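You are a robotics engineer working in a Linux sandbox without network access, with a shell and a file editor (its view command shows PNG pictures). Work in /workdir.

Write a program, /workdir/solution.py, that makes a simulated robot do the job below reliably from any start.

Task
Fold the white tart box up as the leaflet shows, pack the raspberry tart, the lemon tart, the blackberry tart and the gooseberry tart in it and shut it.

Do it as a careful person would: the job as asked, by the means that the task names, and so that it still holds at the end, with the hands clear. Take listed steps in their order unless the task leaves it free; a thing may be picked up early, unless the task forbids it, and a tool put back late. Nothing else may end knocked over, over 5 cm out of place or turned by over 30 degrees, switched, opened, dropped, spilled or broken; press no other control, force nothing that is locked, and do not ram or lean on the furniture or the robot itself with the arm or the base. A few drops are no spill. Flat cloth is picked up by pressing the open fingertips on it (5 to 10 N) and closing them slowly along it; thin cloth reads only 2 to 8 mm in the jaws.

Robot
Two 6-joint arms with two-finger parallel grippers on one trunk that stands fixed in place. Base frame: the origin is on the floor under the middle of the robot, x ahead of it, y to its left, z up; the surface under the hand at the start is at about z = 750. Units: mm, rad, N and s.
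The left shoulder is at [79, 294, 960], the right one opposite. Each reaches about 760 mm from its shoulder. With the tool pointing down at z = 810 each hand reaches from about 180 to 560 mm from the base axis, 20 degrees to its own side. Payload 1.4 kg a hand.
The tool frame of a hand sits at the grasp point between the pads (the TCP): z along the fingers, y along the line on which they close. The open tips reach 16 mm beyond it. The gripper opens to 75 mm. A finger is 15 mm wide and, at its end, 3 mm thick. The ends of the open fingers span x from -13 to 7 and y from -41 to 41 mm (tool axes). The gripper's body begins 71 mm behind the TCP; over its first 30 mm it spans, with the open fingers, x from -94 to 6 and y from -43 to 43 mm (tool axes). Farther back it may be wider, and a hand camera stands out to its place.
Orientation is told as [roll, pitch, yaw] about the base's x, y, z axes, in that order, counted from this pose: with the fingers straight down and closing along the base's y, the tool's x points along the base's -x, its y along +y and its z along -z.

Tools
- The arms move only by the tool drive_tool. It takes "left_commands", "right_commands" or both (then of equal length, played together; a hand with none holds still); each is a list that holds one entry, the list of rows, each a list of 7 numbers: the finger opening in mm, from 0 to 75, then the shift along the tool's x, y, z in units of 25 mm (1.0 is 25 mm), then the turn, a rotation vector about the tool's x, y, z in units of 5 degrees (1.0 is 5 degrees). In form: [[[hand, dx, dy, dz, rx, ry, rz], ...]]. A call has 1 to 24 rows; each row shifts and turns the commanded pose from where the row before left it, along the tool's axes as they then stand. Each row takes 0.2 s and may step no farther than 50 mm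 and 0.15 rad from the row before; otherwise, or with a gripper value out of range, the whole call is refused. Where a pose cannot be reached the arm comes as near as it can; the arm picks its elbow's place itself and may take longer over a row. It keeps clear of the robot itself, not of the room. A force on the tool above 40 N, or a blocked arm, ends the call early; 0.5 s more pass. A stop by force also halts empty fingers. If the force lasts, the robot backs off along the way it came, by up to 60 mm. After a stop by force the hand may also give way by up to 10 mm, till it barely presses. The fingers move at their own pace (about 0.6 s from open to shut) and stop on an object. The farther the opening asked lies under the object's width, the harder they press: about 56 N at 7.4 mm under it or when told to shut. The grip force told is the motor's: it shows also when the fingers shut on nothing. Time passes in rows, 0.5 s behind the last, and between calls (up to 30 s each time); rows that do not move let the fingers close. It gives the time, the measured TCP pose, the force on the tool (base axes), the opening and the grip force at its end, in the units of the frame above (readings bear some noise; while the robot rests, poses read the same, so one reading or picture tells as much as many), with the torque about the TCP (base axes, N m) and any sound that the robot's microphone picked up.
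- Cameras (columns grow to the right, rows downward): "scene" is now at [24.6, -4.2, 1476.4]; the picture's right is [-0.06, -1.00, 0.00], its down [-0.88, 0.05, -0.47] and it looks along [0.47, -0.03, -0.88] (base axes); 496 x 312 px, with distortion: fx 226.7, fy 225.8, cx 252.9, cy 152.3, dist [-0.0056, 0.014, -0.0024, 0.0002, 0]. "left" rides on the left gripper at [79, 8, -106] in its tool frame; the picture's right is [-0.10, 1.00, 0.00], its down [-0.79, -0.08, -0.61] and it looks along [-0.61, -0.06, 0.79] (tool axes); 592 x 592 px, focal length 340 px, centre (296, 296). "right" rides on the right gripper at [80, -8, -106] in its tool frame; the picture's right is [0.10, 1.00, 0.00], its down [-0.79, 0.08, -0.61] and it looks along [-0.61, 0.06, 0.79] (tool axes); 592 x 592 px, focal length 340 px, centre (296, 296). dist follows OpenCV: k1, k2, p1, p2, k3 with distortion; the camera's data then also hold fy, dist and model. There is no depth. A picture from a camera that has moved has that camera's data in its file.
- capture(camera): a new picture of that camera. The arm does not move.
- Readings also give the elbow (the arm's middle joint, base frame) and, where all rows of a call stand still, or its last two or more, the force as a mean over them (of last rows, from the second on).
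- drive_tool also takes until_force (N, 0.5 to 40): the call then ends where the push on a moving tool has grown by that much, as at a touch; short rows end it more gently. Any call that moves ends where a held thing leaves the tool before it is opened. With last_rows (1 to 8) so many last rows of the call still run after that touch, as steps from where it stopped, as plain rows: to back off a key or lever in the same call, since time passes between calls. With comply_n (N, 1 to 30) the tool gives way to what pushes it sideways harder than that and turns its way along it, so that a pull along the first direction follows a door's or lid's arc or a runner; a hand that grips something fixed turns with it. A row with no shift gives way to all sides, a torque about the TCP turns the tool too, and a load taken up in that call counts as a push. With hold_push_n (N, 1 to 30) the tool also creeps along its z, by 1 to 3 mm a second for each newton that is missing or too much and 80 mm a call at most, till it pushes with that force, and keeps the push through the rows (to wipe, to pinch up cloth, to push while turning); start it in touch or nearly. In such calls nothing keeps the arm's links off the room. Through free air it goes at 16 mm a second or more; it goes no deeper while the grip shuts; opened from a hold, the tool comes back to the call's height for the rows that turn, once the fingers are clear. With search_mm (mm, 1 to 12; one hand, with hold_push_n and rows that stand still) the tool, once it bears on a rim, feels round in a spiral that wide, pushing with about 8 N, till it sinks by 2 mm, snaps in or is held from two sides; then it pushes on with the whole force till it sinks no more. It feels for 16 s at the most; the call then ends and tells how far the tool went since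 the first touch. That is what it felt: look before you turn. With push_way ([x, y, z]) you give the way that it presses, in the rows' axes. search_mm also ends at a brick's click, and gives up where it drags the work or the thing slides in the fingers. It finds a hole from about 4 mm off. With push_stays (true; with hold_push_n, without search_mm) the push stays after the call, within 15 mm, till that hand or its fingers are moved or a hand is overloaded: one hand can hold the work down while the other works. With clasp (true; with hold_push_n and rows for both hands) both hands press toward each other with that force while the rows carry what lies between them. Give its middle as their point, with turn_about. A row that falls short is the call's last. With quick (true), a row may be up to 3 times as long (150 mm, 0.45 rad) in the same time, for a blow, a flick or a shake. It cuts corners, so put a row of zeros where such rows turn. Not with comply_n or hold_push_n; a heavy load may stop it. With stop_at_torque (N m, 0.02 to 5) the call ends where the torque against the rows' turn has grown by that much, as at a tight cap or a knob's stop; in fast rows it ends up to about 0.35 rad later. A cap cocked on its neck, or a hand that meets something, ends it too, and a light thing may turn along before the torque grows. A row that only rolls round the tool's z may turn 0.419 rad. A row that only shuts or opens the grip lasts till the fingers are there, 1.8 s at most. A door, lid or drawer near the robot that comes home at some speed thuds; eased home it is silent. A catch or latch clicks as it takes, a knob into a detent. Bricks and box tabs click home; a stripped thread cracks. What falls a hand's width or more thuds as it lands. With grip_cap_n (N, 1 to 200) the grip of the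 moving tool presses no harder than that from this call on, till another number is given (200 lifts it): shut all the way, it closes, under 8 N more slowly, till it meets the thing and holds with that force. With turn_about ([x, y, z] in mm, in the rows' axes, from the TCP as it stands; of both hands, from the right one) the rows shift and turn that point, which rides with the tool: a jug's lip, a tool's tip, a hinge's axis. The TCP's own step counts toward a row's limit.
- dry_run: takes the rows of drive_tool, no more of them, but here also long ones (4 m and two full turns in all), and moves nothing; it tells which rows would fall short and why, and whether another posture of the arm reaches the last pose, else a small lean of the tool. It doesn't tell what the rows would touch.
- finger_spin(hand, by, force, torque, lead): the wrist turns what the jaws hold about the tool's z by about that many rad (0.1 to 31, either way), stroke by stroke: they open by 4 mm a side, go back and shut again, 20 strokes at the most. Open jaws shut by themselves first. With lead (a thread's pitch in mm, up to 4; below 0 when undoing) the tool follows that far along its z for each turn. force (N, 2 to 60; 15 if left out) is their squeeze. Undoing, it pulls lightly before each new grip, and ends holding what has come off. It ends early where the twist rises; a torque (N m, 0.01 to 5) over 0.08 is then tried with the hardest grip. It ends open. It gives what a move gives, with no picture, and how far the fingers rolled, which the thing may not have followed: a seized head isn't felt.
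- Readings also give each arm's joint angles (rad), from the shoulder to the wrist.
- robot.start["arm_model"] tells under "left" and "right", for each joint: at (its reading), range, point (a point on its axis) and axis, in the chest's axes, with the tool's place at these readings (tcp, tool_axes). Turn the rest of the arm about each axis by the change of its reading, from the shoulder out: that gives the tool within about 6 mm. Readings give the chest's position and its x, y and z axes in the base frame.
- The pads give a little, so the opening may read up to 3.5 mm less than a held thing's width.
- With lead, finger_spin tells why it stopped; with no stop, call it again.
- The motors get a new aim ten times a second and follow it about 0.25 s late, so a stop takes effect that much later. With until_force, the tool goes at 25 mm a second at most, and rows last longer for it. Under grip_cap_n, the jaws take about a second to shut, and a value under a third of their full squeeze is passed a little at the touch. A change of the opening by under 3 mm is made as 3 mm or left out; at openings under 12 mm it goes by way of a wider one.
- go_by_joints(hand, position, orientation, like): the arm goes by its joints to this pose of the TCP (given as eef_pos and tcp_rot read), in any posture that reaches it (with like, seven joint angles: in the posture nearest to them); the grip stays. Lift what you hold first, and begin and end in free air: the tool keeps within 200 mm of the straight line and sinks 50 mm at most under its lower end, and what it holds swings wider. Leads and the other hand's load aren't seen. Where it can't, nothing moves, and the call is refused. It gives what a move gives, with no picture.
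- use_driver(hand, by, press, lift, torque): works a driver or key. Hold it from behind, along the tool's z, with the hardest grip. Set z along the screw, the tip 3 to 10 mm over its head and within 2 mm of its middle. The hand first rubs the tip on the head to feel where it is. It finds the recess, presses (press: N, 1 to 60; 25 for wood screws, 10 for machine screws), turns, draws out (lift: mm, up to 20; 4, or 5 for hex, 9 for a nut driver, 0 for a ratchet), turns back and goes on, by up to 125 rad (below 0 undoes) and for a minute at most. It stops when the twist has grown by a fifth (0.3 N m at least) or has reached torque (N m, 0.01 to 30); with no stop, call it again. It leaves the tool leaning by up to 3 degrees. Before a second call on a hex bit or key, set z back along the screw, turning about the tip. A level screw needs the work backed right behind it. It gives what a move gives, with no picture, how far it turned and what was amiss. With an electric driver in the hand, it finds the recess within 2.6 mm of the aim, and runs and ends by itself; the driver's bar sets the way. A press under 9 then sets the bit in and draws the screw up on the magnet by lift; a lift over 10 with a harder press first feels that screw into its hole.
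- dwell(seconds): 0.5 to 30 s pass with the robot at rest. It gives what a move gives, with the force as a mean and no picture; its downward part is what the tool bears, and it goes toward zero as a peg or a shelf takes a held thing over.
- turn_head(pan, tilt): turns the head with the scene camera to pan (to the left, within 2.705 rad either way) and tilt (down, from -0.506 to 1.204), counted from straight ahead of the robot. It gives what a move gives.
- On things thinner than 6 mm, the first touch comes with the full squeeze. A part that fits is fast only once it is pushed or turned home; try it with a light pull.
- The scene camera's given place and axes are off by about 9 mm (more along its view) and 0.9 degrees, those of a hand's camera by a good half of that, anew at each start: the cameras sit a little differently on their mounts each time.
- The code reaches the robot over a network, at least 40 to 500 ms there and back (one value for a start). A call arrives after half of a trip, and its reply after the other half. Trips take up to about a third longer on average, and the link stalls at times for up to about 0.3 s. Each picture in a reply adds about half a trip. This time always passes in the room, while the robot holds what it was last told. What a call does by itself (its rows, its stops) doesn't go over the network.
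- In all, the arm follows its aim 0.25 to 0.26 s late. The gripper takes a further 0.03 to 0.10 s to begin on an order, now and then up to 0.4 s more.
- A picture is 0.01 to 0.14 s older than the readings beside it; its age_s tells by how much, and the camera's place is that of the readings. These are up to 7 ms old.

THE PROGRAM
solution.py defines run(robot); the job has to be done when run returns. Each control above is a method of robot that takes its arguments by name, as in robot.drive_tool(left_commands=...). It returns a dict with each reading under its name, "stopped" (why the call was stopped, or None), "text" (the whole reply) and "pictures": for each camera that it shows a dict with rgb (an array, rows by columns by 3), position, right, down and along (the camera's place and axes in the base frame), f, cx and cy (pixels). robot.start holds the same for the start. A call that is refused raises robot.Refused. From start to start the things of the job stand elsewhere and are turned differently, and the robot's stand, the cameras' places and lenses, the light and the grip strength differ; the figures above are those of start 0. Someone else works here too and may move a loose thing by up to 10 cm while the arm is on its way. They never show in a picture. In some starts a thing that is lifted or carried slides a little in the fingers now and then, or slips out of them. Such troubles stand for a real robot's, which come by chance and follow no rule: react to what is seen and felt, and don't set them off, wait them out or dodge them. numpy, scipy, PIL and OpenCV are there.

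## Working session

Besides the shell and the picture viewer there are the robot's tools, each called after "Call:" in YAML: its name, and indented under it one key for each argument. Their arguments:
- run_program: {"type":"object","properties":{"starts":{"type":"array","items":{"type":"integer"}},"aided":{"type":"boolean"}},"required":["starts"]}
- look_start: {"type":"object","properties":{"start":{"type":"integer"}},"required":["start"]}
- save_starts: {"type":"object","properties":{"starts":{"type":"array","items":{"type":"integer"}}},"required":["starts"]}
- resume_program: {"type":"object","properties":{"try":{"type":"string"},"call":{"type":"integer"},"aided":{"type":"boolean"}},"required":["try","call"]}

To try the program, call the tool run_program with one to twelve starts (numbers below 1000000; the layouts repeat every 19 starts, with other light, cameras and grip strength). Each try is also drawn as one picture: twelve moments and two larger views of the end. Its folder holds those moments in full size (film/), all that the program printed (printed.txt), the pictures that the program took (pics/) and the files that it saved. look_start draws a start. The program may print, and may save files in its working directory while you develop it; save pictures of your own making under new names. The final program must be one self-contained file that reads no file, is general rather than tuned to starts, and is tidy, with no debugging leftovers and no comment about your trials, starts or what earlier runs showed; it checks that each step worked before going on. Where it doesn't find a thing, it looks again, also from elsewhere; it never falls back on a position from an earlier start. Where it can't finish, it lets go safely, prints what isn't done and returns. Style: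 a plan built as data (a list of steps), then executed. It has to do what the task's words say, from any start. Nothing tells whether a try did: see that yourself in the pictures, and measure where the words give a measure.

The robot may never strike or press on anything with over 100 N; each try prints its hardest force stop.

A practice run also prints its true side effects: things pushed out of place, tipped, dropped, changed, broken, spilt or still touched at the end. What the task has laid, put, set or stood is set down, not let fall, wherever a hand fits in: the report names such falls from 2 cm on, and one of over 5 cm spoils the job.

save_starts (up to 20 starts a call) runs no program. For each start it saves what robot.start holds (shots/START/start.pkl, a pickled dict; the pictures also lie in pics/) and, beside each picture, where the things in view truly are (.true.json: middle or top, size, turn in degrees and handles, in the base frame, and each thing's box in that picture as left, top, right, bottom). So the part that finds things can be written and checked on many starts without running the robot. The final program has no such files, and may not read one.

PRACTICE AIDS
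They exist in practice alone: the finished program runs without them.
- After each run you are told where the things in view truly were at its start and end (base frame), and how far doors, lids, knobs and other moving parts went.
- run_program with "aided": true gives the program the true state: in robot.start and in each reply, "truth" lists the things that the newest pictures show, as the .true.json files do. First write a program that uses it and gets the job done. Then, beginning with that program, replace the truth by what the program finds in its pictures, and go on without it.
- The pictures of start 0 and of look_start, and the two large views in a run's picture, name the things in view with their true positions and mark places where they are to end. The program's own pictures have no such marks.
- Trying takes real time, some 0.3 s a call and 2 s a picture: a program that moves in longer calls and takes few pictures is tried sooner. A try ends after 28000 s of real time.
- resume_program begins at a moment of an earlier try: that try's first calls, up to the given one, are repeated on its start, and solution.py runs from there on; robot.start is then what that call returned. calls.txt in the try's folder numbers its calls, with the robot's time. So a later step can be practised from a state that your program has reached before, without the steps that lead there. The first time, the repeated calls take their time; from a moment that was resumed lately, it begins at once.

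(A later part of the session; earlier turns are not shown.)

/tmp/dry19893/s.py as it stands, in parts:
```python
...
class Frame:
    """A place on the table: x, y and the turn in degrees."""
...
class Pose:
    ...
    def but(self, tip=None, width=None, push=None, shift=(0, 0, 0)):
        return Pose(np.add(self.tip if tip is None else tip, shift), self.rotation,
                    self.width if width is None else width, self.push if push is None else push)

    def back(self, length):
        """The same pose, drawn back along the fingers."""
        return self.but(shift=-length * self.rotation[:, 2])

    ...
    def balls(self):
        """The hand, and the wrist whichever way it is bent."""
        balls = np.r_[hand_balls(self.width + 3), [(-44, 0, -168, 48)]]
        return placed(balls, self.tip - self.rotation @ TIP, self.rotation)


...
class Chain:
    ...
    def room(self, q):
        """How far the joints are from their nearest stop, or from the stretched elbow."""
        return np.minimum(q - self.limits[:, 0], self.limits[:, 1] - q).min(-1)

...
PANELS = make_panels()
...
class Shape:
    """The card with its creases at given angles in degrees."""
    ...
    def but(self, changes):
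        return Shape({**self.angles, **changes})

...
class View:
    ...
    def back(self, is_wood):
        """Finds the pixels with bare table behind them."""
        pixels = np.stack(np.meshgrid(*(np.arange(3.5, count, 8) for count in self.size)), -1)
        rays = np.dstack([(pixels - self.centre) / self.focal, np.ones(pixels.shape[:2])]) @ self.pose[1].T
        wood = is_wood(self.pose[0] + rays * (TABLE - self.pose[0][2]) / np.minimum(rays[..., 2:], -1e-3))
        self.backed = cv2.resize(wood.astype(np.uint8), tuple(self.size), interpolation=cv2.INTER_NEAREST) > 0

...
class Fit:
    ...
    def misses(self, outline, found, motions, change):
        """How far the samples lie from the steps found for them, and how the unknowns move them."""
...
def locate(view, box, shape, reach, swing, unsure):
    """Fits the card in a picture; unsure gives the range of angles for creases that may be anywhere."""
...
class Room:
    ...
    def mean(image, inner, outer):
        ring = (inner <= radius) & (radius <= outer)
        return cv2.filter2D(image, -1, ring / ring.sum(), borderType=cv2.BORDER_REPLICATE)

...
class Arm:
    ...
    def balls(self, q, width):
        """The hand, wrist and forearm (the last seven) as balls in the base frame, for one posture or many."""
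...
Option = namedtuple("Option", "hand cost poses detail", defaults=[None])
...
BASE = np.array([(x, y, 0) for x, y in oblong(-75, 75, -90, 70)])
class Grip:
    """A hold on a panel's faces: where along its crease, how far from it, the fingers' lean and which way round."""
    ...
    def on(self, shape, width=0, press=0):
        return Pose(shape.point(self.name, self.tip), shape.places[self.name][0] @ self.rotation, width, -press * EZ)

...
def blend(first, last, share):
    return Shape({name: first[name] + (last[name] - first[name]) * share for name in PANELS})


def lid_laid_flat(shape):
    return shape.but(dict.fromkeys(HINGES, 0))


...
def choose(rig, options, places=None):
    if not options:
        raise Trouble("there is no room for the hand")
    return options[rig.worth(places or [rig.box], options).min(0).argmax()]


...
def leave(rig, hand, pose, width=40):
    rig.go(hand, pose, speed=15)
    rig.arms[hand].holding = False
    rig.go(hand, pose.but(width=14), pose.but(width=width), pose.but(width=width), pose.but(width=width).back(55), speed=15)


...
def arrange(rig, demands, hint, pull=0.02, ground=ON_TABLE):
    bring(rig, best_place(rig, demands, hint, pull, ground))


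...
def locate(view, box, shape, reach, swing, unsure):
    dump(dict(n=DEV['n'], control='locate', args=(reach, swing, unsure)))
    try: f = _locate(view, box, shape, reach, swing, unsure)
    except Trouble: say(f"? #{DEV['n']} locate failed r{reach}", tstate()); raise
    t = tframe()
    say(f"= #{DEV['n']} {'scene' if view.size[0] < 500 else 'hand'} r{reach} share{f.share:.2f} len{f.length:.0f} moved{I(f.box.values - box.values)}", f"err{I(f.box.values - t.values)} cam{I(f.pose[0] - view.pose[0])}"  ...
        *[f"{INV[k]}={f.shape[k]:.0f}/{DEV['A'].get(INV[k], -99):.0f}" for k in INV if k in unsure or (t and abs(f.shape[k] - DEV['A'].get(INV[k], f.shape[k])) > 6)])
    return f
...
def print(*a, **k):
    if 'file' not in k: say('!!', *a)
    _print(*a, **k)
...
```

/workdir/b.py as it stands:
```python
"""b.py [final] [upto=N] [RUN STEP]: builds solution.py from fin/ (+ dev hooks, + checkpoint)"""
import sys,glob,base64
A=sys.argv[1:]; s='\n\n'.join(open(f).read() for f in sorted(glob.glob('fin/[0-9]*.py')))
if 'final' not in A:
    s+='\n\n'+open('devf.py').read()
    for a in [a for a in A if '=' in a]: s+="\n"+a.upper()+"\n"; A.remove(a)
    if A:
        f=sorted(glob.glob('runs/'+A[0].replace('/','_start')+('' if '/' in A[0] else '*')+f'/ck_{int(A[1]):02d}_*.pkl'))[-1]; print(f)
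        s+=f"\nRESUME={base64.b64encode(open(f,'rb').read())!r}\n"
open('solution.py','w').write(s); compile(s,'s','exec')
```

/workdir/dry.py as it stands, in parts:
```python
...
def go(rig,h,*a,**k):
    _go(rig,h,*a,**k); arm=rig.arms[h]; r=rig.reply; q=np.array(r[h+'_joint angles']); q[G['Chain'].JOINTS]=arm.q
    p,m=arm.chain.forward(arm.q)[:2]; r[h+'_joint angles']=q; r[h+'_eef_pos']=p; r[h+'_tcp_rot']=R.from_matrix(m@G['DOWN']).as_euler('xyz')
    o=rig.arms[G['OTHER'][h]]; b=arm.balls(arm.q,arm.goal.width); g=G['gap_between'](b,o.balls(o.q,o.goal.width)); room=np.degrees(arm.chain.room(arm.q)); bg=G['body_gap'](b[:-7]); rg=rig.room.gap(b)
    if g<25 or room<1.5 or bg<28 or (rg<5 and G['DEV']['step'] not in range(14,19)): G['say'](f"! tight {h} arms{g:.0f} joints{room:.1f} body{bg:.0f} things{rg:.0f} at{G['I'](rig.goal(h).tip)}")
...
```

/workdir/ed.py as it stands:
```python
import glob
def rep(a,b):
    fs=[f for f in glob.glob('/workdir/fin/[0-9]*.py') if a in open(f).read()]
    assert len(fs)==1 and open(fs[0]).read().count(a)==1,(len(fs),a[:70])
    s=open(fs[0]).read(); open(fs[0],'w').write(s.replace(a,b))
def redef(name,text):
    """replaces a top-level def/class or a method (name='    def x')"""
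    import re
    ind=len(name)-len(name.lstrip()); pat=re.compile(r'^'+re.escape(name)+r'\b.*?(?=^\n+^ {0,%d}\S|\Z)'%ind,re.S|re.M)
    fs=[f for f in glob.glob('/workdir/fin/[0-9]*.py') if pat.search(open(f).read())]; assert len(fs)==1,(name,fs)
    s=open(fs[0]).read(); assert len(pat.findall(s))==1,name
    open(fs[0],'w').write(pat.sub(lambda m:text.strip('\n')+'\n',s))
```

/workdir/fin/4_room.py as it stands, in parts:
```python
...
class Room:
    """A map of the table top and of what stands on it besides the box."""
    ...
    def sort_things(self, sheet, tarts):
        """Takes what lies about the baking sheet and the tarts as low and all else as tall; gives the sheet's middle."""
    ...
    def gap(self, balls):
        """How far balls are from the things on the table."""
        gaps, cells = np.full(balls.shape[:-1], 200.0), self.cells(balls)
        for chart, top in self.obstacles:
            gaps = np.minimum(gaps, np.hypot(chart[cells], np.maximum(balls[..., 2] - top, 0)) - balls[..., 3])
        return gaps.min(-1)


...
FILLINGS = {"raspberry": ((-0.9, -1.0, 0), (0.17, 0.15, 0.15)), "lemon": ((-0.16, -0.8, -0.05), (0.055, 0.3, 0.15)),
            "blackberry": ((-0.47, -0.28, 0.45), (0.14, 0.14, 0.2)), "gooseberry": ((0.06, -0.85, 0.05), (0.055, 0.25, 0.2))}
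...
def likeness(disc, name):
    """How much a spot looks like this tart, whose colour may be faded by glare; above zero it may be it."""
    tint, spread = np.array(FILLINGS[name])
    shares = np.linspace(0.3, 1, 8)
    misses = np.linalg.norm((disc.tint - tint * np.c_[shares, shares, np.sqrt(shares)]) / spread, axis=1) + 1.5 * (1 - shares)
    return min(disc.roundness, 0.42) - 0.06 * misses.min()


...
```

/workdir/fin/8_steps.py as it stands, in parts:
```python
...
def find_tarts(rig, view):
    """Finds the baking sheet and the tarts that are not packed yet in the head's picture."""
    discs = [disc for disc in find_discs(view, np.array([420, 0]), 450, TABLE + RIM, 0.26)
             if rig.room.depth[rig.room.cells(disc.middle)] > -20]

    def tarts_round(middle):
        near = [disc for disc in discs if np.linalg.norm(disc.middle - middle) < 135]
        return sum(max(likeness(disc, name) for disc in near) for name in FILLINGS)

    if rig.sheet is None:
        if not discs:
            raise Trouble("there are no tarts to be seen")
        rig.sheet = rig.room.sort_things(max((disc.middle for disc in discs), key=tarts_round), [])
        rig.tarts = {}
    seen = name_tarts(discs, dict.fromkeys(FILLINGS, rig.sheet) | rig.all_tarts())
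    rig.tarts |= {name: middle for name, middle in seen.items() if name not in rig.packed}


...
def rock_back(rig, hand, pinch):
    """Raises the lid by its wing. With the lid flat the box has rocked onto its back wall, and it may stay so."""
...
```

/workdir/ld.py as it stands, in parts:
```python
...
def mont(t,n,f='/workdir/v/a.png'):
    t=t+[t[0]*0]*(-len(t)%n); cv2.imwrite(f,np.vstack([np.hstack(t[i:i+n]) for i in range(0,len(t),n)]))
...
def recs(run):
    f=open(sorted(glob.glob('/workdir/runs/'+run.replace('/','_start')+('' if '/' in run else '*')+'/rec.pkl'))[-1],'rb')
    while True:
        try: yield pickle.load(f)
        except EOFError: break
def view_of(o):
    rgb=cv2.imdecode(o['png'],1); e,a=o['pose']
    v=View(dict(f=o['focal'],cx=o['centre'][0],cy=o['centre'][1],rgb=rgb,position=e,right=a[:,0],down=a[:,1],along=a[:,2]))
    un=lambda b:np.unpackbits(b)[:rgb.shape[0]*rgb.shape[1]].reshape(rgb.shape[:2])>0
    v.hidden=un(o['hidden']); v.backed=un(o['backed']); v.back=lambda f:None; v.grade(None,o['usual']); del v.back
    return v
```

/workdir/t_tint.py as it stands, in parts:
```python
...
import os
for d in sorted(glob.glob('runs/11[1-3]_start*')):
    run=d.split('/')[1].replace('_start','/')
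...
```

```bash
cd /workdir; python3 - <<'E'
from ed import *
rep('''    return min(disc.roundness, 0.42) - 0.06 * misses.min()''','''    return min(disc.roundness, 0.42) - 0.1 - 0.06 * misses.min()''')
rep('''        near = [disc for disc in discs if np.linalg.norm(disc.middle - middle) < 135]
        return sum(max(likeness(disc, name) for disc in near) for name in FILLINGS)
''','''        near = [disc for disc in discs if np.linalg.norm(disc.middle - middle) < 85]
        return sum(max((likeness(disc, name) for disc in near), default=0) for name in FILLINGS)
''')
rep('''        rig.sheet = rig.room.sort_things(max((disc.middle for disc in discs), key=tarts_round), [])
        rig.tarts = {}''','''        middles = [(one.middle + other.middle) / 2 for one, other in product(discs, discs)]
        rig.sheet, rig.tarts = rig.room.sort_things(max(middles, key=tarts_round), []), {}''')
E
cat > t_a.py <<'E'
from ld import *
ims=[]
class R: pass
for d in sorted(glob.glob('runs/11[1-3]_start*')):
    run=d.split('/')[1].replace('_start','/')
    O=[o for o in recs(run) if o['control']=='view' and o['camera']=='scene' and o['step']<=1 and len(o['T'])>=4]
    out=[]
    for o in (O[0],O[-1]):
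        v=view_of(o); b=o['B']; box=Frame(b['centre'][0],b['centre'][1],b['yaw']%360-180)
        try: f=locate(v,box,Shape({}),40,5,{})
        except Trouble: out.append('nobox'); continue
        r=R(); r.room=Room(v,f.box,f.shape); r.sheet=None; r.packed={}; r.tarts={}; r.all_tarts=lambda:r.tarts
        find_tarts(r,v); c=np.mean(list(r.tarts.values()),0)
        out.append(f"n{len(r.tarts)} err{max(np.linalg.norm(r.tarts[k][:2]-o['T'][k]['centre'][:2]) for k in r.tarts):.0f} sheet{(r.sheet-c)[:2].round().tolist()}")
    print(run,*out)
    if run in('113/15','113/8','113/18','113/17'):
        im=np.dstack([r.room.things,r.room.bare,r.room.obstacles[0][0]==0]).astype(np.uint8)*200; ims.append(im[::-1,::-1])
mont(ims,4)
E
python3 t_a.py
```

```text
111/0 n4 err2 sheet[18.0, 28.0] n4 err11 sheet[17.0, 28.0]
111/1 n4 err25 sheet[16.0, 15.0] n4 err12 sheet[15.0, 14.0]
111/2 n4 err16 sheet[21.0, 18.0] n4 err9 sheet[20.0, 18.0]
111/5 n4 err10 sheet[16.0, 12.0] n4 err24 sheet[17.0, 15.0]Traceback (most recent call last):
  File "/workdir/t_a.py", line 6, in <module>
    O=[o for o in recs(run) if o['control']=='view' and o['camera']=='scene' and o['step']<=1 and len(o['T'])>=4]
                  ~~~~^^^^^
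  File "/workdir/ld.py", line 15, in recs
    f=open(sorted(glob.glob('/workdir/runs/'+run.replace('/','_start')+('' if '/' in run else '*')+'/rec.pkl'))[-1],'rb')
           ~~~~~~~~~~~~~~~~~~~~~~~~~~~~~~~~~~~~~~~~~~~~~~~~~~~~~~~~~~~~~~~~~~~~~~~~~~~~~~~~~~~~~~~~~~~~~~~~~~~~^^^^
IndexError: list index out of range
```

View /workdir/v/a.png

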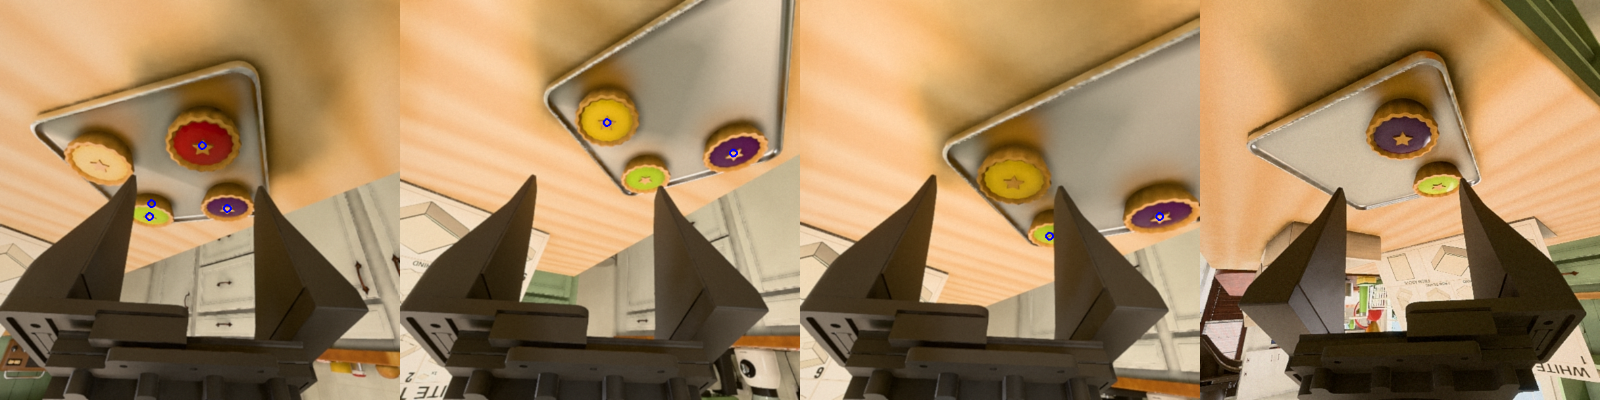

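```bash
cd /workdir; sed -i "s/runs\/11\[1-3\]_start/runs\/113_start/" t_a.py; python3 t_a.py;  for i in 12 13 15 16 17 1 2 0; do echo "--- $i"; cat dry/$i.txt | cut -c1-150 | grep -v "comfort4 " | head -16; done; sed -n 204,254p fin/8_steps.py
```

```text
113/10 n4 err30 sheet[17.0, 26.0] n4 err5 sheet[15.0, 25.0]
113/11 n4 err11 sheet[24.0, 27.0] n4 err11 sheet[23.0, 23.0]
113/12 n4 err30 sheet[15.0, 16.0] n4 err14 sheet[16.0, 14.0]
113/13 n4 err11 sheet[23.0, 26.0] n4 err19 sheet[20.0, 26.0]
113/15 n4 err9 sheet[-47.0, 17.0] n4 err13 sheet[10.0, 23.0]
113/16 n4 err16 sheet[25.0, 25.0] n4 err8 sheet[24.0, 25.0]
113/17 n4 err8 sheet[27.0, 29.0] n4 err18 sheet[20.0, 27.0]
113/18 n4 err12 sheet[8.0, 20.0] n4 err12 sheet[8.0, 22.0]
113/4 n4 err17 sheet[23.0, 21.0] n4 err19 sheet[22.0, 19.0]
113/6 n4 err4 sheet[23.0, 22.0] n4 err12 sheet[23.0, 22.0]
113/7 n4 err21 sheet[7.0, 14.0] n4 err9 sheet[4.0, 13.0]
113/8 n4 err3 sheet[45.0, 31.0] n4 err13 sheet[41.0, 33.0]
--- 12
4 * choose right comfort-32 cost0 far front ear al8 lean90 f-1.0
4 * choose right comfort-8 cost0 near back ear al8 lean90 f1.0
10 * choose right comfort-2 cost3 at[-79,-193,135]
10 ! tight right arms411 joints1.4 body164 things159 at[-79,-193,135]
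12 ! travel share right 0.51
16 * best_route right comfort6 cost5 at[34,32,11]
19 !! The box is folded, packed and shut.
 cpu 88
--- 13
4 * choose right comfort-32 cost0 far front ear al8 lean90 f-1.0
4 * choose right comfort1 cost0 near back ear al8 lean90 f1.0
10 * choose right comfort1 cost2 at[-79,-188,132]
10 ! tight right arms462 joints0.2 body169 things103 at[-79,-188,132]
19 ! travel share right 0.5
19 !! The box is folded, packed and shut.
 cpu 74
--- 15
--- 16
--- 17
6 ! tight right arms469 joints-0.6 body359 things200 at[91,0,83]
8 * best_place [440,-125,-10]->[425,-195,36] worth[18] space-30 13s
10 * best_place [515,-150,-70]->[415,-285,30] worth[14] space-35
11 * best_place [415,-285,30]->[415,-110,-10] worth[20] space-5
12 * best_place [415,-110,-10]->[415,-110,-10] worth[19] space-5
13 * best_place [415,-110,-10]->[415,-110,-10] worth[14,16,16,19,20,17,20,20] space-5
19 ! travel share right 0.67
19 !! The box is folded, packed and shut.
 cpu 46
--- 1
4 * beside left comfort-6 cost0 at[0,174,4] gap30
13 * best_place [440,-155,-32]->[320,-105,16] worth[16,19,19,19,19,20,17,20] space-15 12s
19 ! travel share right 0.37
19 !! The box is folded, packed and shut.
 cpu 62
--- 2
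0 ! travel share left 0.06
0 ! tight left arms387 joints20.0 body98 things-17 at[-358,455,180]
4 ! travel share left 0.52
4 ! tight left arms342 joints23.2 body236 things1 at[55,174,44]
4 ! tight left arms351 joints23.8 body232 things1 at[55,174,20]
4 ! tight left arms357 joints23.7 body231 things1 at[55,174,4]
4 ! tight left arms79 joints22.9 body237 things1 at[55,174,50]
4 ! travel share left 0.0
4 ! tight left arms456 joints20.0 body98 things-17 at[-160,660,180]
6 ! travel share left 0.18
7 ! travel share left 0.0
7 ! tight left arms520 joints20.0 body98 things-17 at[-249,550,180]
14 ! travel share left 0.38
15 ! travel share left 0.09
15 ! travel share left 0.05
15 !! pack the lemon tart: there is no clear way for the left hand
--- 0
0 ! travel share left 0.0
0 ! tight left arms373 joints20.0 body98 things-17 at[-342,488,180]
4 ! travel share left 0.0
4 !! turn the four ears in: there is no clear way for the left hand
4 ! travel share left 0.0
4 !! turn the four ears in: there is no clear way for the left hand
4 ! travel share left 0.0
4 !! turn the four ears in: there is no clear way for the left hand
4 ! travel share left 0.0
4 !! turn the four ears in: there is no clear way for the left hand
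4 ! travel share left 0.0
4 !! turn the four ears in: there is no clear way for the left hand
4 !! Not done: turn the four ears in; raise the front wall; lock the inner wall; raise the back wall; start the 
 cpu 15
def stand_sides(rig, count):
    """Works on the side walls until so many of them stand."""
    for _ in range(10):
        low = sorted((side for side in SIDES if rig.shape[side] < 80), key=lambda side: -rig.shape[side])
        if len(low) <= len(SIDES) - count:
            return
        if rig.shape[low[0]] > 35:
            fold_side(rig, low[0])
        else:
            raise_side(rig, low)
    raise Trouble("the side wall does not stay up")


def ear_options(rig, ear):
    """Holds on an ear from above. Where the fingers widen toward the crease, they keep farther from it."""
    side, up = PANELS[ear].parent, PANELS[ear].axis @ PANELS[PANELS[ear].parent].out
    top, depth, lean = (140, 35, 90) if "front" in ear else (149, 39, 80)
    stages = [rig.shape.but({side: 90, ear: angle}) for angle in (max(0, rig.shape[ear]), 45, 90, top, rest_after(top))]
    holds = [Grip(ear, 8 * up, 33, 90 * up, up), Grip(ear, 8 * up, depth, lean * up, -up)]
    return grip_options(rig.shape, holds, stages, 50)


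def fold_ears(rig, ears):
    """Turns the ears in while the left hand keeps the blank from spinning."""
    ears, pins, hint = [ear for ear in ears if rig.shape[ear] < 60], [], (390, -260, 0)
    for x, heading, lean, roll in product((-55, 0, 55), range(45, 151, 15), (30, 45, 53), (90, 270)):
        spot = Pose((x, 174, 4.5), about(EZ, heading) @ about(EY, lean) @ attitude(roll))
        pins.append(Option("left", abs(x) / 30 + (lean > 50), [spot.but(shift=40 * EZ), spot]))
    holds = [ear_options(rig, ear) for ear in ears]
    helpers = [beside(rig, pins, choose(rig, options, [Frame(*hint)]), place=Frame(*hint)) for options in holds]
    arrange(rig, holds + helpers, hint)
    pinned = None
    for ear in ears:
        option = choose(rig, ear_options(rig, ear))
        grip, stages = option.detail
        spot = choose(rig, beside(rig, [one._replace(cost=-6) if one.poses is pinned else one for one in pins], option))
        if spot.poses is not pinned:
            rig.park("right")
            unpin(rig, "left")
            pin(rig, spot, 8)
            pinned = spot.poses
        take(rig, option)
        lead(rig, "right", grip, stages[0], stages[3], 5.5)
        rig.pause(7)
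        lead(rig, "right", grip, stages[3], stages[4], 6)
        leave(rig, "right", grip.on(stages[4]), 30)
        rig.shape = rig.shape.but({ear: stages[4][ear]})
    unpin(rig, "left")
    rig.inspect(dict.fromkeys(ears, (-14, 14)))
```

```bash
cd /workdir; sed -n 384,480p fin/8_steps.py; cat fin/7_holds.py
```

```text
# ---------------------------------------------------------------- the lid's wings and flap

WINGS = {"near wing": (410, -170, 12), "far wing": (410, -150, -70)}
WING_PIN = 45


def raise_back_wall(rig):
    tip_box(rig, "back wall", 90, 90, 30, (380, -100, -10))


def fold_flap(rig, name, top, hint):
    """Takes a wing or the flap by its faces, in the air, and turns it to the angle top."""
    shape, options = rig.shape, []
    toward_flap = np.sign(PANELS[name].axis @ -EY)
    alongs = [toward_flap * along for along in (-30, -5, 20, 40)] if toward_flap else (-45, 0, 45)
    candidates = grips(name, alongs, range(-60, 61, 12), 18)
    for ahead, raised in product((0, 15, 30), (-8, 0, 15, 30)):
        first = shape.but({name: shape[name] + ahead})
        last = shape.but({name: top + 4, "back wall": shape["back wall"] + raised})
        stages = [first, blend(first, last, 0.5), last, shape.but({name: max(rest_after(top), first[name])})]
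        options += grip_options(shape, candidates, stages, 72, ahead / 8 + abs(raised) / 6)
    arrange(rig, [options], hint, 0.015, BASE)
    option = choose(rig, options)
    grip, stages = option.detail
    rig.park("left")
    take(rig, option)
    lead(rig, "right", grip, stages[0], stages[2], 5)
    rig.pause(8)
    lead(rig, "right", grip, stages[2], stages[3], 7)
    leave(rig, "right", grip.on(stages[3]), 30)
    rig.shape = rig.shape.but({name: rest_after(top)})
    rig.inspect({name: (0, 110)})


def start_wing(rig, name):
    fold_flap(rig, name, 116, WINGS[name])


def laying_flat(shape, pinch):
    """The way of open jaws that come down astride a wing and lay the lid on the table."""
    low, inner_tip, flat = pinch.pose(WING_PIN, 0, 75), pinch.pose(WING_PIN, 0, 0).tip, lid_laid_flat(shape)
    poses = [low.but(shift=blend(shape, flat, share).point("lid", inner_tip) - inner_tip) for share in (0, 0.4, 0.7, 1)]
    return [poses[0].but(shift=62 * EZ), poses[0].but(shift=12 * EZ)] + poses


def pressing(pinch, angle):
    """The jaws' way as they fold a wing flat. Its edge keeps sliding toward the finger's tip, or it would lock there."""
    reach = [(now, np.interp(now, (65, 90, 110, 125), (23, 19, 15, 14))) for now in np.linspace(angle, 125, 7)]
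    spans = [pinch.span(WING_PIN, now, overlap) for now, overlap in reach]
    spans += [pinch.span(WING_PIN, now, 0, 27) for now in (137, 149, 161, 172)]
    return [pinch.pose(WING_PIN, roll, width, press=13) for roll, width in [(0, 75), (spans[0][0], 75)] + spans]


def rock_back(rig, hand, pinch):
    """Raises the lid by its wing. With the lid flat the box has rocked onto its back wall, and it may stay so."""
    name, options = pinch.grip.name, []
    standing = rig.shape.but({name: 92})
    stages = [blend(lid_laid_flat(standing), standing, share) for share in np.linspace(0, 1, 5)]
    for lean in range(-36, 37, 6):
        poses = [Grip(name, pinch.grip.along, 10, lean, pinch.grip.flip).on(stage) for stage in stages]
        if stages[0].gap(poses[0].but(width=40).balls()[12:], [name]) > 5:
            options.append(Option(hand, abs(lean - pinch.grip.lean) / 6, poses + [poses[-1].back(55)]))
    poses = choose(rig, options).poses
    rig.go(hand, poses[0].but(width=40), speed=8, spin=5)
    rig.go(hand, poses[0].but(width=20), poses[0], rest=3)
    rig.go(hand, *poses[1:-1], speed=8, spin=4)
    leave(rig, hand, poses[-2])


def press_wing(rig, name):
    """One finger pins the lid to the table; the other leads the wing nearly flat onto it, so that it stays in."""
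    if rig.shape[name] < 48:
        start_wing(rig, name)
    options, flat = [], lid_laid_flat(rig.shape)
    for grip in grips(name, (-25, 0, 25), range(-24, 25, 12)):
        pinch = Pinch(grip)
        poses = laying_flat(rig.shape, pinch)[:3] + pressing(pinch, min(rig.shape[name], 90) - 4)
        gap = min(shape.gap(np.array([pose.balls()[12:] for pose in part]), [name]).min()
                  for shape, part in ((rig.shape, poses[:3]), (flat, poses[3:])))
        if gap > 3:
            options.append(Option("right", abs(grip.along) / 12 + abs(grip.lean) / 6 + max(0, 12 - gap) / 2, poses, pinch))
    arrange(rig, [options], (400, -110, -10), 0.01, np.r_[BASE, [PANELS[name].hinge * [0.8, 1.1, 0]]])
    hand, _, poses, pinch = choose(rig, options)
    rig.park(OTHER[hand])
    rig.travel(hand, poses[0])
    down = laying_flat(rig.expect_box(hand), pinch)
    rig.go(hand, *down[:2], speed=10, rest=1, cap=200)
    rig.settle(hand)
    rig.go(hand, *down[2:], speed=8)
    rig.go(hand, poses[3], speed=3, rest=1)
    rig.go(hand, *poses[4:], speed=2, spin=2)
    rig.pause(7)
    rig.go(hand, *poses[:4:-1], down[-1], speed=4, spin=5)
    rock_back(rig, hand, pinch)
    rig.shape = rig.shape.but({name: 100})
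    rig.inspect({name: (0, 116)})

# ---------------------------------------------------------------- holding and placing the box

GRIP_DEPTH = 27
ON_TABLE = np.array([(x, y, 0) for x, y in oblong(-90, 90, -120, 120)])
BASE = np.array([(x, y, 0) for x, y in oblong(-75, 75, -90, 70)])


class Grip:
    """A hold on a panel's faces: where along its crease, how far from it, the fingers' lean and which way round."""

    def __init__(self, name, along, depth, lean, flip):
        panel = PANELS[name]
        self.name, self.along, self.depth, self.lean, self.flip = name, along, depth, lean, flip
        self.tip = panel.hinge + panel.axis * along + panel.out * depth
        ahead, across = -panel.out * cos(lean) - panel.axis * sin(lean), EZ * flip
        self.rotation = np.c_[np.cross(across, ahead), across, ahead]

    def on(self, shape, width=0, press=0):
        return Pose(shape.point(self.name, self.tip), shape.places[self.name][0] @ self.rotation, width, -press * EZ)

    def around(self, shape, held, width):
        """Open jaws that stand as for the shape held, but with the panel as it is between them."""
        panel = PANELS[self.name]
        middle = self.tip + panel.out * (panel.length - self.depth) / 2
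        return self.on(held, width).but(shift=shape.point(self.name, middle) - held.point(self.name, middle))


def grips(name, alongs, leans, depth=GRIP_DEPTH):
    return [Grip(name, along, depth, lean, flip) for along, lean, flip in product(alongs, leans, (1, -1))]


def blend(first, last, share):
    return Shape({name: first[name] + (last[name] - first[name]) * share for name in PANELS})


def lid_laid_flat(shape):
    return shape.but(dict.fromkeys(HINGES, 0))


def grip_options(shape, candidates, stages, width, cost=0.0, hand="right"):
    """Ways to take a panel and lead it through the stages; each has the poses to come, to hold and to leave."""
    name = candidates[0].name
    paths = []
    for grip in candidates:
        around = grip.around(shape, stages[0], width)
        paths.append([around.back(55), around] + [grip.on(stage) for stage in stages] + [grip.on(stages[-1], 34).back(45)])
    balls = np.array([[pose.balls() for pose in path] for path in paths])
    coming = np.minimum(shape.gap(balls[:, :2]).min(1), shape.gap((balls[:, 0] + 2 * balls[:, 1]) / 3))
    holding = np.min([stage.gap(balls[:, 2 + i], family(name)) for i, stage in enumerate(stages)], 0)
    return [Option(hand, cost + abs(grip.lean) % 90 / 25 + abs(grip.along) / 40 + max(0, 10 - before) + 2 * max(0, 3 - after),
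                   path, (grip, stages))
            for grip, path, before, after in zip(candidates, paths, coming, holding) if before > 2 and after > -3]


def choose(rig, options, places=None):
    if not options:
        raise Trouble("there is no room for the hand")
    return options[rig.worth(places or [rig.box], options).min(0).argmax()]


def take(rig, option):
    """Takes hold of a panel, and checks that the card is in the jaws."""
    hand, grip, (hover, around, held), planned = option.hand, option.detail[0], option.poses[:3], rig.shape
    rig.travel(hand, hover)
    seen = rig.expect_box(hand)
    rig.arms[hand].offset = rig.arms[hand].offset - rig.box.rotation @ (grip.on(seen).tip - grip.on(planned).tip)
    rig.go(hand, hover, around, speed=10)
    rig.go(hand, around.but(width=20), around.but(width=20), around.toward(held, 0.3).but(width=14),
           around.toward(held, 0.6).but(width=0), held, speed=8, rest=4, cap=200)
    for squeeze in (45, 34):
        if rig.reply[hand + "_gripper_force"] < 30:
            rig.go(hand, held, rest=3, cap=squeeze)
    if not 1.0 < rig.width(hand) < 6.0:
        raise Trouble(f"the {grip.name} is not in the jaws")
    rig.arms[hand].holding = True


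def leave(rig, hand, pose, width=40):
    rig.go(hand, pose, speed=15)
    rig.arms[hand].holding = False
    rig.go(hand, pose.but(width=14), pose.but(width=width), pose.but(width=width), pose.but(width=width).back(55), speed=15)


def lead(rig, hand, grip, first, last, step, press=0):
    """Turns the panel in the jaws from one shape of the card to another."""
    count = int(abs(last[grip.name] - first[grip.name]) / step) + 2
    rig.go(hand, *(grip.on(blend(first, last, share), press=press) for share in np.linspace(0, 1, count)), speed=15)


def between(first, last, share):
    return Frame(*(first.values + (last.values - first.values) * share))


def carry(rig, hand, place):
    """Slides the box to a place by the wall that is in the jaws."""
    if place.distance(rig.box) > 1:
        held = rig.goal(hand).but(push=np.zeros(3))
        path = [held.seen_from(rig.box, between(rig.box, place, share)) for share in np.linspace(0.2, 1, 5)]
        rig.go(hand, *path, speed=12, spin=3, rest=1)
        rig.box = place


def free_space(rig, places, ground):
    """How clear of other things the card lies at each place, and how far these points of it are on the table."""
    points = np.r_[rig.shape.edges()[0][::4], lid_laid_flat(rig.shape).edges()[0][2::4]]
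    balls = np.array([np.c_[place.world(points), np.zeros(len(points))] for place in places])
    depth = rig.room.depth[rig.room.cells(np.array([place.world(ground) for place in places]))].min(1)
    return np.min([rig.room.gap(balls) - 8, body_gap(balls), depth], 0)


def best_place(rig, demands, hint, pull=0.02, ground=ON_TABLE):
    """A place for the box at which each list of options has a good one: where it is, or else near the hint."""
    if not all(demands):
        raise Trouble("there is no room for the hand")
    hint = Frame(*hint)
    places = [Frame(*(hint.values + change))
              for change in product(spread_of(120, 15), spread_of(175, 25), spread_of(40, 8))]
    space = free_space(rig, places, ground)
    losses = pull * np.array([place.distance(hint) for place in places]) + np.interp(space, (-100, 0, 12), (336, 12, 0))

    def worth(place):
        worths = [rig.worth([place], options).max() for options in demands]
        return min(worths) + 0.1 * (np.mean(worths) - min(worths))

    def scraping(place):
        on_the_way = free_space(rig, [between(rig.box, place, share) for share in np.linspace(0, 1, 9)], ground)
        return 3 * max(0, min(on_the_way[0], on_the_way[-1], 6) - on_the_way.min())

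    bound = min(AT_EASE - min(option.cost for option in options) for options in demands)
    off_table = max(0, -rig.room.depth[rig.room.cells(rig.box.world(ground))].min())
    best, top = rig.box, worth(rig.box) - pull * rig.box.distance(hint) - 3 * off_table + 5
    for i in np.argsort(losses)[:1500]:
        if bound - losses[i] <= top:
            break
        if (score := worth(places[i]) - losses[i]) > top and (score := score - scraping(places[i])) > top:
            best, top = places[i], score
    return best


def side_options(rig, sides, leans=range(-40, 41, 20)):
    """Ways to take the box by a side wall that stands."""
    depth, options = GRIP_DEPTH + 8 * bool(rig.packed), []
    for side in sides:
        if rig.shape[side] > 30:
            options += grip_options(rig.shape, grips(side, (-45, -20, 0, 20, 45), leans, depth),
                                    [rig.shape.but({side: 90})], 56, abs(rig.shape[side] - 90) / 10)
    return options


def let_side_go(rig, hand, grip):
    """Opens the jaws on a side wall while they follow it to where it springs."""
    if rig.shape[grip.name] > 70:
        return leave(rig, hand, grip.on(rig.shape))
    rig.arms[hand].holding = False
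    held, around = rig.goal(hand), grip.around(rig.shape, rig.shape.but({grip.name: 90}), 50)
    rig.go(hand, *(held.toward(around, share).but(width=width) for share, width in ((0.3, 0), (0.6, 6), (0.9, 10), (1, 14))),
           around, around, around.back(45), speed=15)


def bring(rig, place):
    """Moves the box to a place, with a new hold on the way if need be."""
    for _ in range(3):
        if place.distance(rig.box) < 20:
            return
        options = side_options(rig, SIDES)
        options += [option._replace(hand="left", cost=option.cost + 6) for option in options]
        for share in (1, 0.65, 0.35):
            goal = between(rig.box, place, share)
            option = choose(rig, options, [rig.box, goal])
            if rig.comfort([rig.box, goal], [option]).min() > 4:
                break
        rig.park(OTHER[option.hand])
        take(rig, option)
        carry(rig, option.hand, goal)
        let_side_go(rig, option.hand, option.detail[0])
        rig.inspect({})


def arrange(rig, demands, hint, pull=0.02, ground=ON_TABLE):
    bring(rig, best_place(rig, demands, hint, pull, ground))


def take_side_to(rig, options, hint, pull=0.02):
    """Takes a side wall and slides the box by it to where the option goes well; gives that option."""
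    place = best_place(rig, [options], hint, pull)
    there = rig.worth([place], options)[0]
    here = rig.worth([rig.box], [option._replace(poses=option.poses[:3]) for option in options])[0]
    if np.minimum(here, there).max() < min(there.max() - 4, 8):
        bring(rig, place)
        here = rig.worth([rig.box], [option._replace(poses=option.poses[:3]) for option in options])[0]
    option = options[np.minimum(here, there).argmax()]
    rig.park(OTHER[option.hand])
    take(rig, option)
    carry(rig, option.hand, place)
    return option


def beside(rig, options, busy, part=slice(None), place=None):
    """The options, burdened by how near they come to the other arm while that goes through the option busy."""
    theirs = rig.arm_balls(busy, place).reshape(-1, 4)
    return [option._replace(cost=option.cost + max(0, 45 - gap_between(rig.arm_balls(option, place)[part], theirs).min()))
            for option in options]


def pin(rig, option, force):
    """Holds the card down with the finger tips."""
    hover, spot = option.poses
    if np.linalg.norm(rig.goal(option.hand).tip - spot.tip) > 12 or not rig.goal(option.hand).push.any():
        unpin(rig, option.hand)
        rig.travel(option.hand, hover)
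        rig.go(option.hand, spot.but(shift=15 * EZ), speed=15)
        rig.go(option.hand, spot, spot.but(push=-force * EZ), speed=6, rest=1)


def unpin(rig, hand, lift=45):
    if rig.goal(hand).push.any():
        pose = rig.goal(hand).but(push=np.zeros(3))
        rig.go(hand, pose, pose.but(shift=lift * EZ), speed=12)
```

```bash
cd /workdir; pkill -f xargs; pkill -f dry.py; python3 - <<'E'
from ed import *
redef('def rock_back','''def rocking_options(rig, grip):
    """Ways to raise the lid by its wing. With the lid flat the box rocks onto its back wall, and it may stay so."""
    standing, options = rig.shape.but({grip.name: 92}), []
    stages = [blend(lid_laid_flat(standing), standing, share) for share in np.linspace(0, 1, 5)]
    for lean in range(-36, 37, 6):
        poses = [Grip(grip.name, grip.along, 10, lean, grip.flip).on(stage) for stage in stages]
        if stages[0].gap(poses[0].but(width=40).balls()[12:], [grip.name]) > 5:
            options.append(Option("right", abs(lean - grip.lean) / 6, poses + [poses[-1].back(55)]))
    return options
''')
rep('''    arrange(rig, [options], (400, -110, -10), 0.01, np.r_[BASE, [PANELS[name].hinge * [0.8, 1.1, 0]]])
    hand, _, poses, pinch = choose(rig, options)
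''','''    hint, ground = (400, -110, -10), np.r_[BASE, [PANELS[name].hinge * [0.8, 1.1, 0]]]
    rocks = rocking_options(rig, choose(rig, options, [Frame(*hint)]).detail.grip)
    arrange(rig, [options, rocks], hint, 0.01, ground)
    hand, _, poses, pinch = choose(rig, options)
    rocking = choose(rig, rocking_options(rig, pinch.grip)).poses
''')
rep('''    rock_back(rig, hand, pinch)
''','''    rig.go(hand, rocking[0].but(width=40), speed=8, spin=5)
    rig.go(hand, rocking[0].but(width=20), rocking[0], rest=3)
    rig.go(hand, *rocking[1:-1], speed=8, spin=4)
    leave(rig, hand, rocking[-2])
''')
E
cat dry.py | head -70; python3 b.py
```

```text
"""dry.py RUN STEP [upto]: plays the plan from a checkpoint on an ideal robot with ideal sight (planner check)"""
import sys,os,glob,pickle,base64,time,numpy as np,types
from scipy.spatial.transform import Rotation as R
run,step=sys.argv[1],int(sys.argv[2]); ck=None if run[0]=='L' else sorted(glob.glob('/workdir/runs/'+run.replace('/','_start')+('' if '/' in run else '*')+f'/ck_{step:02d}_*.pkl'))[-1]
src='\n\n'.join(open(f).read() for f in sorted(glob.glob('/workdir/fin/[0-9]*.py')))+'\n\n'+open('/workdir/devf.py').read()
d=f'/tmp/dry{os.getpid()}'; os.makedirs(d); os.chdir(d); open('s.py','w').write(src)
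G={'__name__':'sol'}; exec(compile(src,d+'/s.py','exec'),G); G['RESUME']=ck and base64.b64encode(open(ck,'rb').read()); G['UPTO']=int(sys.argv[3]) if len(sys.argv)>3 else 99
G['checkpoint']=lambda *a:None; G['dump']=lambda o:None; G['tstate']=lambda:''; G['_print']=lambda *a,**k:print(*a,**k) if 'file' in k else None
import re
def bad(l):
    if l.startswith('=='): S['step']=l.split()[1]; return False
    m=re.search(r'comfort(-?\d+) cost(-?\d+)',l); g=re.search(r'gap(-?\d+)',l); w=re.search(r'worth\[(.*)\] space(-?\d+)',l)
    b=l[0]=='!' or l[0]==' ' or (m and (int(m[1])<7 or int(m[2])>11)) or (g and int(g[1])<31) or (w and (min(map(int,w[1].split(',')))<5 or int(w[2])<8))
    if b: print(S['step'],re.sub(r' [zx]\[.*?\]| hint\(.*?\)','',l.strip())[:110])
    return False
S={}; Rig=G['_Rig']
def call(rig,control,**k):
    S['rig']=rig; r=rig.reply=dict(rig.reply); r['text']=''; r['stopped']=None; G['DEV']['n']+=1; r['t']+=0.8+k.get('seconds',0)
    rig.clicks=2
    for h in G['HANDS']:
        for row in k.get(h+'_commands',[[]])[0]:
            assert np.linalg.norm(row[1:4])*25<=50 and np.linalg.norm(row[4:])*np.radians(5)<=.15,row
            r['t']+=.2; r[h+'_width']=max(row[0],45 if rig.arms[h].cap==2.5 else 2.5 if rig.arms[h].cap>30 else 65); r[h+'_gripper_force']=53
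_go=G['_go']
def go(rig,h,*a,**k):
    _go(rig,h,*a,**k); arm=rig.arms[h]; r=rig.reply; q=np.array(r[h+'_joint angles']); q[G['Chain'].JOINTS]=arm.q
    p,m=arm.chain.forward(arm.q)[:2]; r[h+'_joint angles']=q; r[h+'_eef_pos']=p; r[h+'_tcp_rot']=R.from_matrix(m@G['DOWN']).as_euler('xyz')
    o=rig.arms[G['OTHER'][h]]; b=arm.balls(arm.q,arm.goal.width); g=G['gap_between'](b,o.balls(o.q,o.goal.width)); room=np.degrees(arm.chain.room(arm.q)); bg=G['body_gap'](b[:-7]); rg=rig.room.gap(b)
    if g<25 or room<1.5 or bg<28 or (rg<5 and G['DEV']['step'] not in range(14,19)): G['say'](f"! tight {h} arms{g:.0f} joints{room:.1f} body{bg:.0f} things{rg:.0f} at{G['I'](rig.goal(h).tip)}")
G['_go']=go; Rig.call=call
Rig.sight=lambda *a,**k:None
def survey(rig,*a,**k): rig.park(*G['HANDS'])
Rig.survey=survey
G['find_tarts']=lambda rig,v:None
G['see_lid']=lambda rig:rig.inspect({})
G['spot_tarts']=lambda rig,h,near:{k:rig.box.local(p) for k,p in rig.all_tarts().items()}
G['FIRST']=int(os.environ['F']) if 'F' in os.environ else None
start={}
if not ck:
    import json
    n=run[1:]; start=pickle.load(open(f'/workdir/shots/{n}/start.pkl','rb')); T={t['name']:t for cam in ('right','left','scene') for t in json.load(open(f'/workdir/shots/{n}/pics/000_{cam}.true.json'))['things']}
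    def setup(rig):
        b=T['white tart box']; rig.box=G['Frame'](*b['centre'][:2],b['yaw']%360-180); G['dump']=lambda o:None
        for h in G['HANDS']: rig.view(h)
        v=rig.view('scene'); room=rig.room=G['Room'](v,rig.box,rig.shape); sh=T['small baking sheet']; rig.sheet=np.array(sh['centre'],float)
        room.things|=np.abs(G['Frame'](*sh['centre'][:2],sh['yaw']).local(room.GROUND)[...,:2]).max(-1)<88; room.bare&=~room.things; room.sort_things(rig.sheet,[])
        rig.tarts={k:np.array(T[k+' tart']['centre'],float) for k in G['FILLINGS'] if k+' tart' in T}; rig.park(*G['HANDS'])
    G['PLAN0'][:2]=[G['Step']('setup',setup),G['Step']('nothing',lambda r:None)]
t=time.time(); G['run'](types.SimpleNamespace(start=start)); 
print(''.join(l[:int(os.environ.get('W',150))].rstrip()+'\n' for l in open('log.txt') if not l.startswith(' #') and (not os.environ.get('Q') or bad(l))),'cpu',round(time.time()-t)); os.system(f'rm -r {d}')
```

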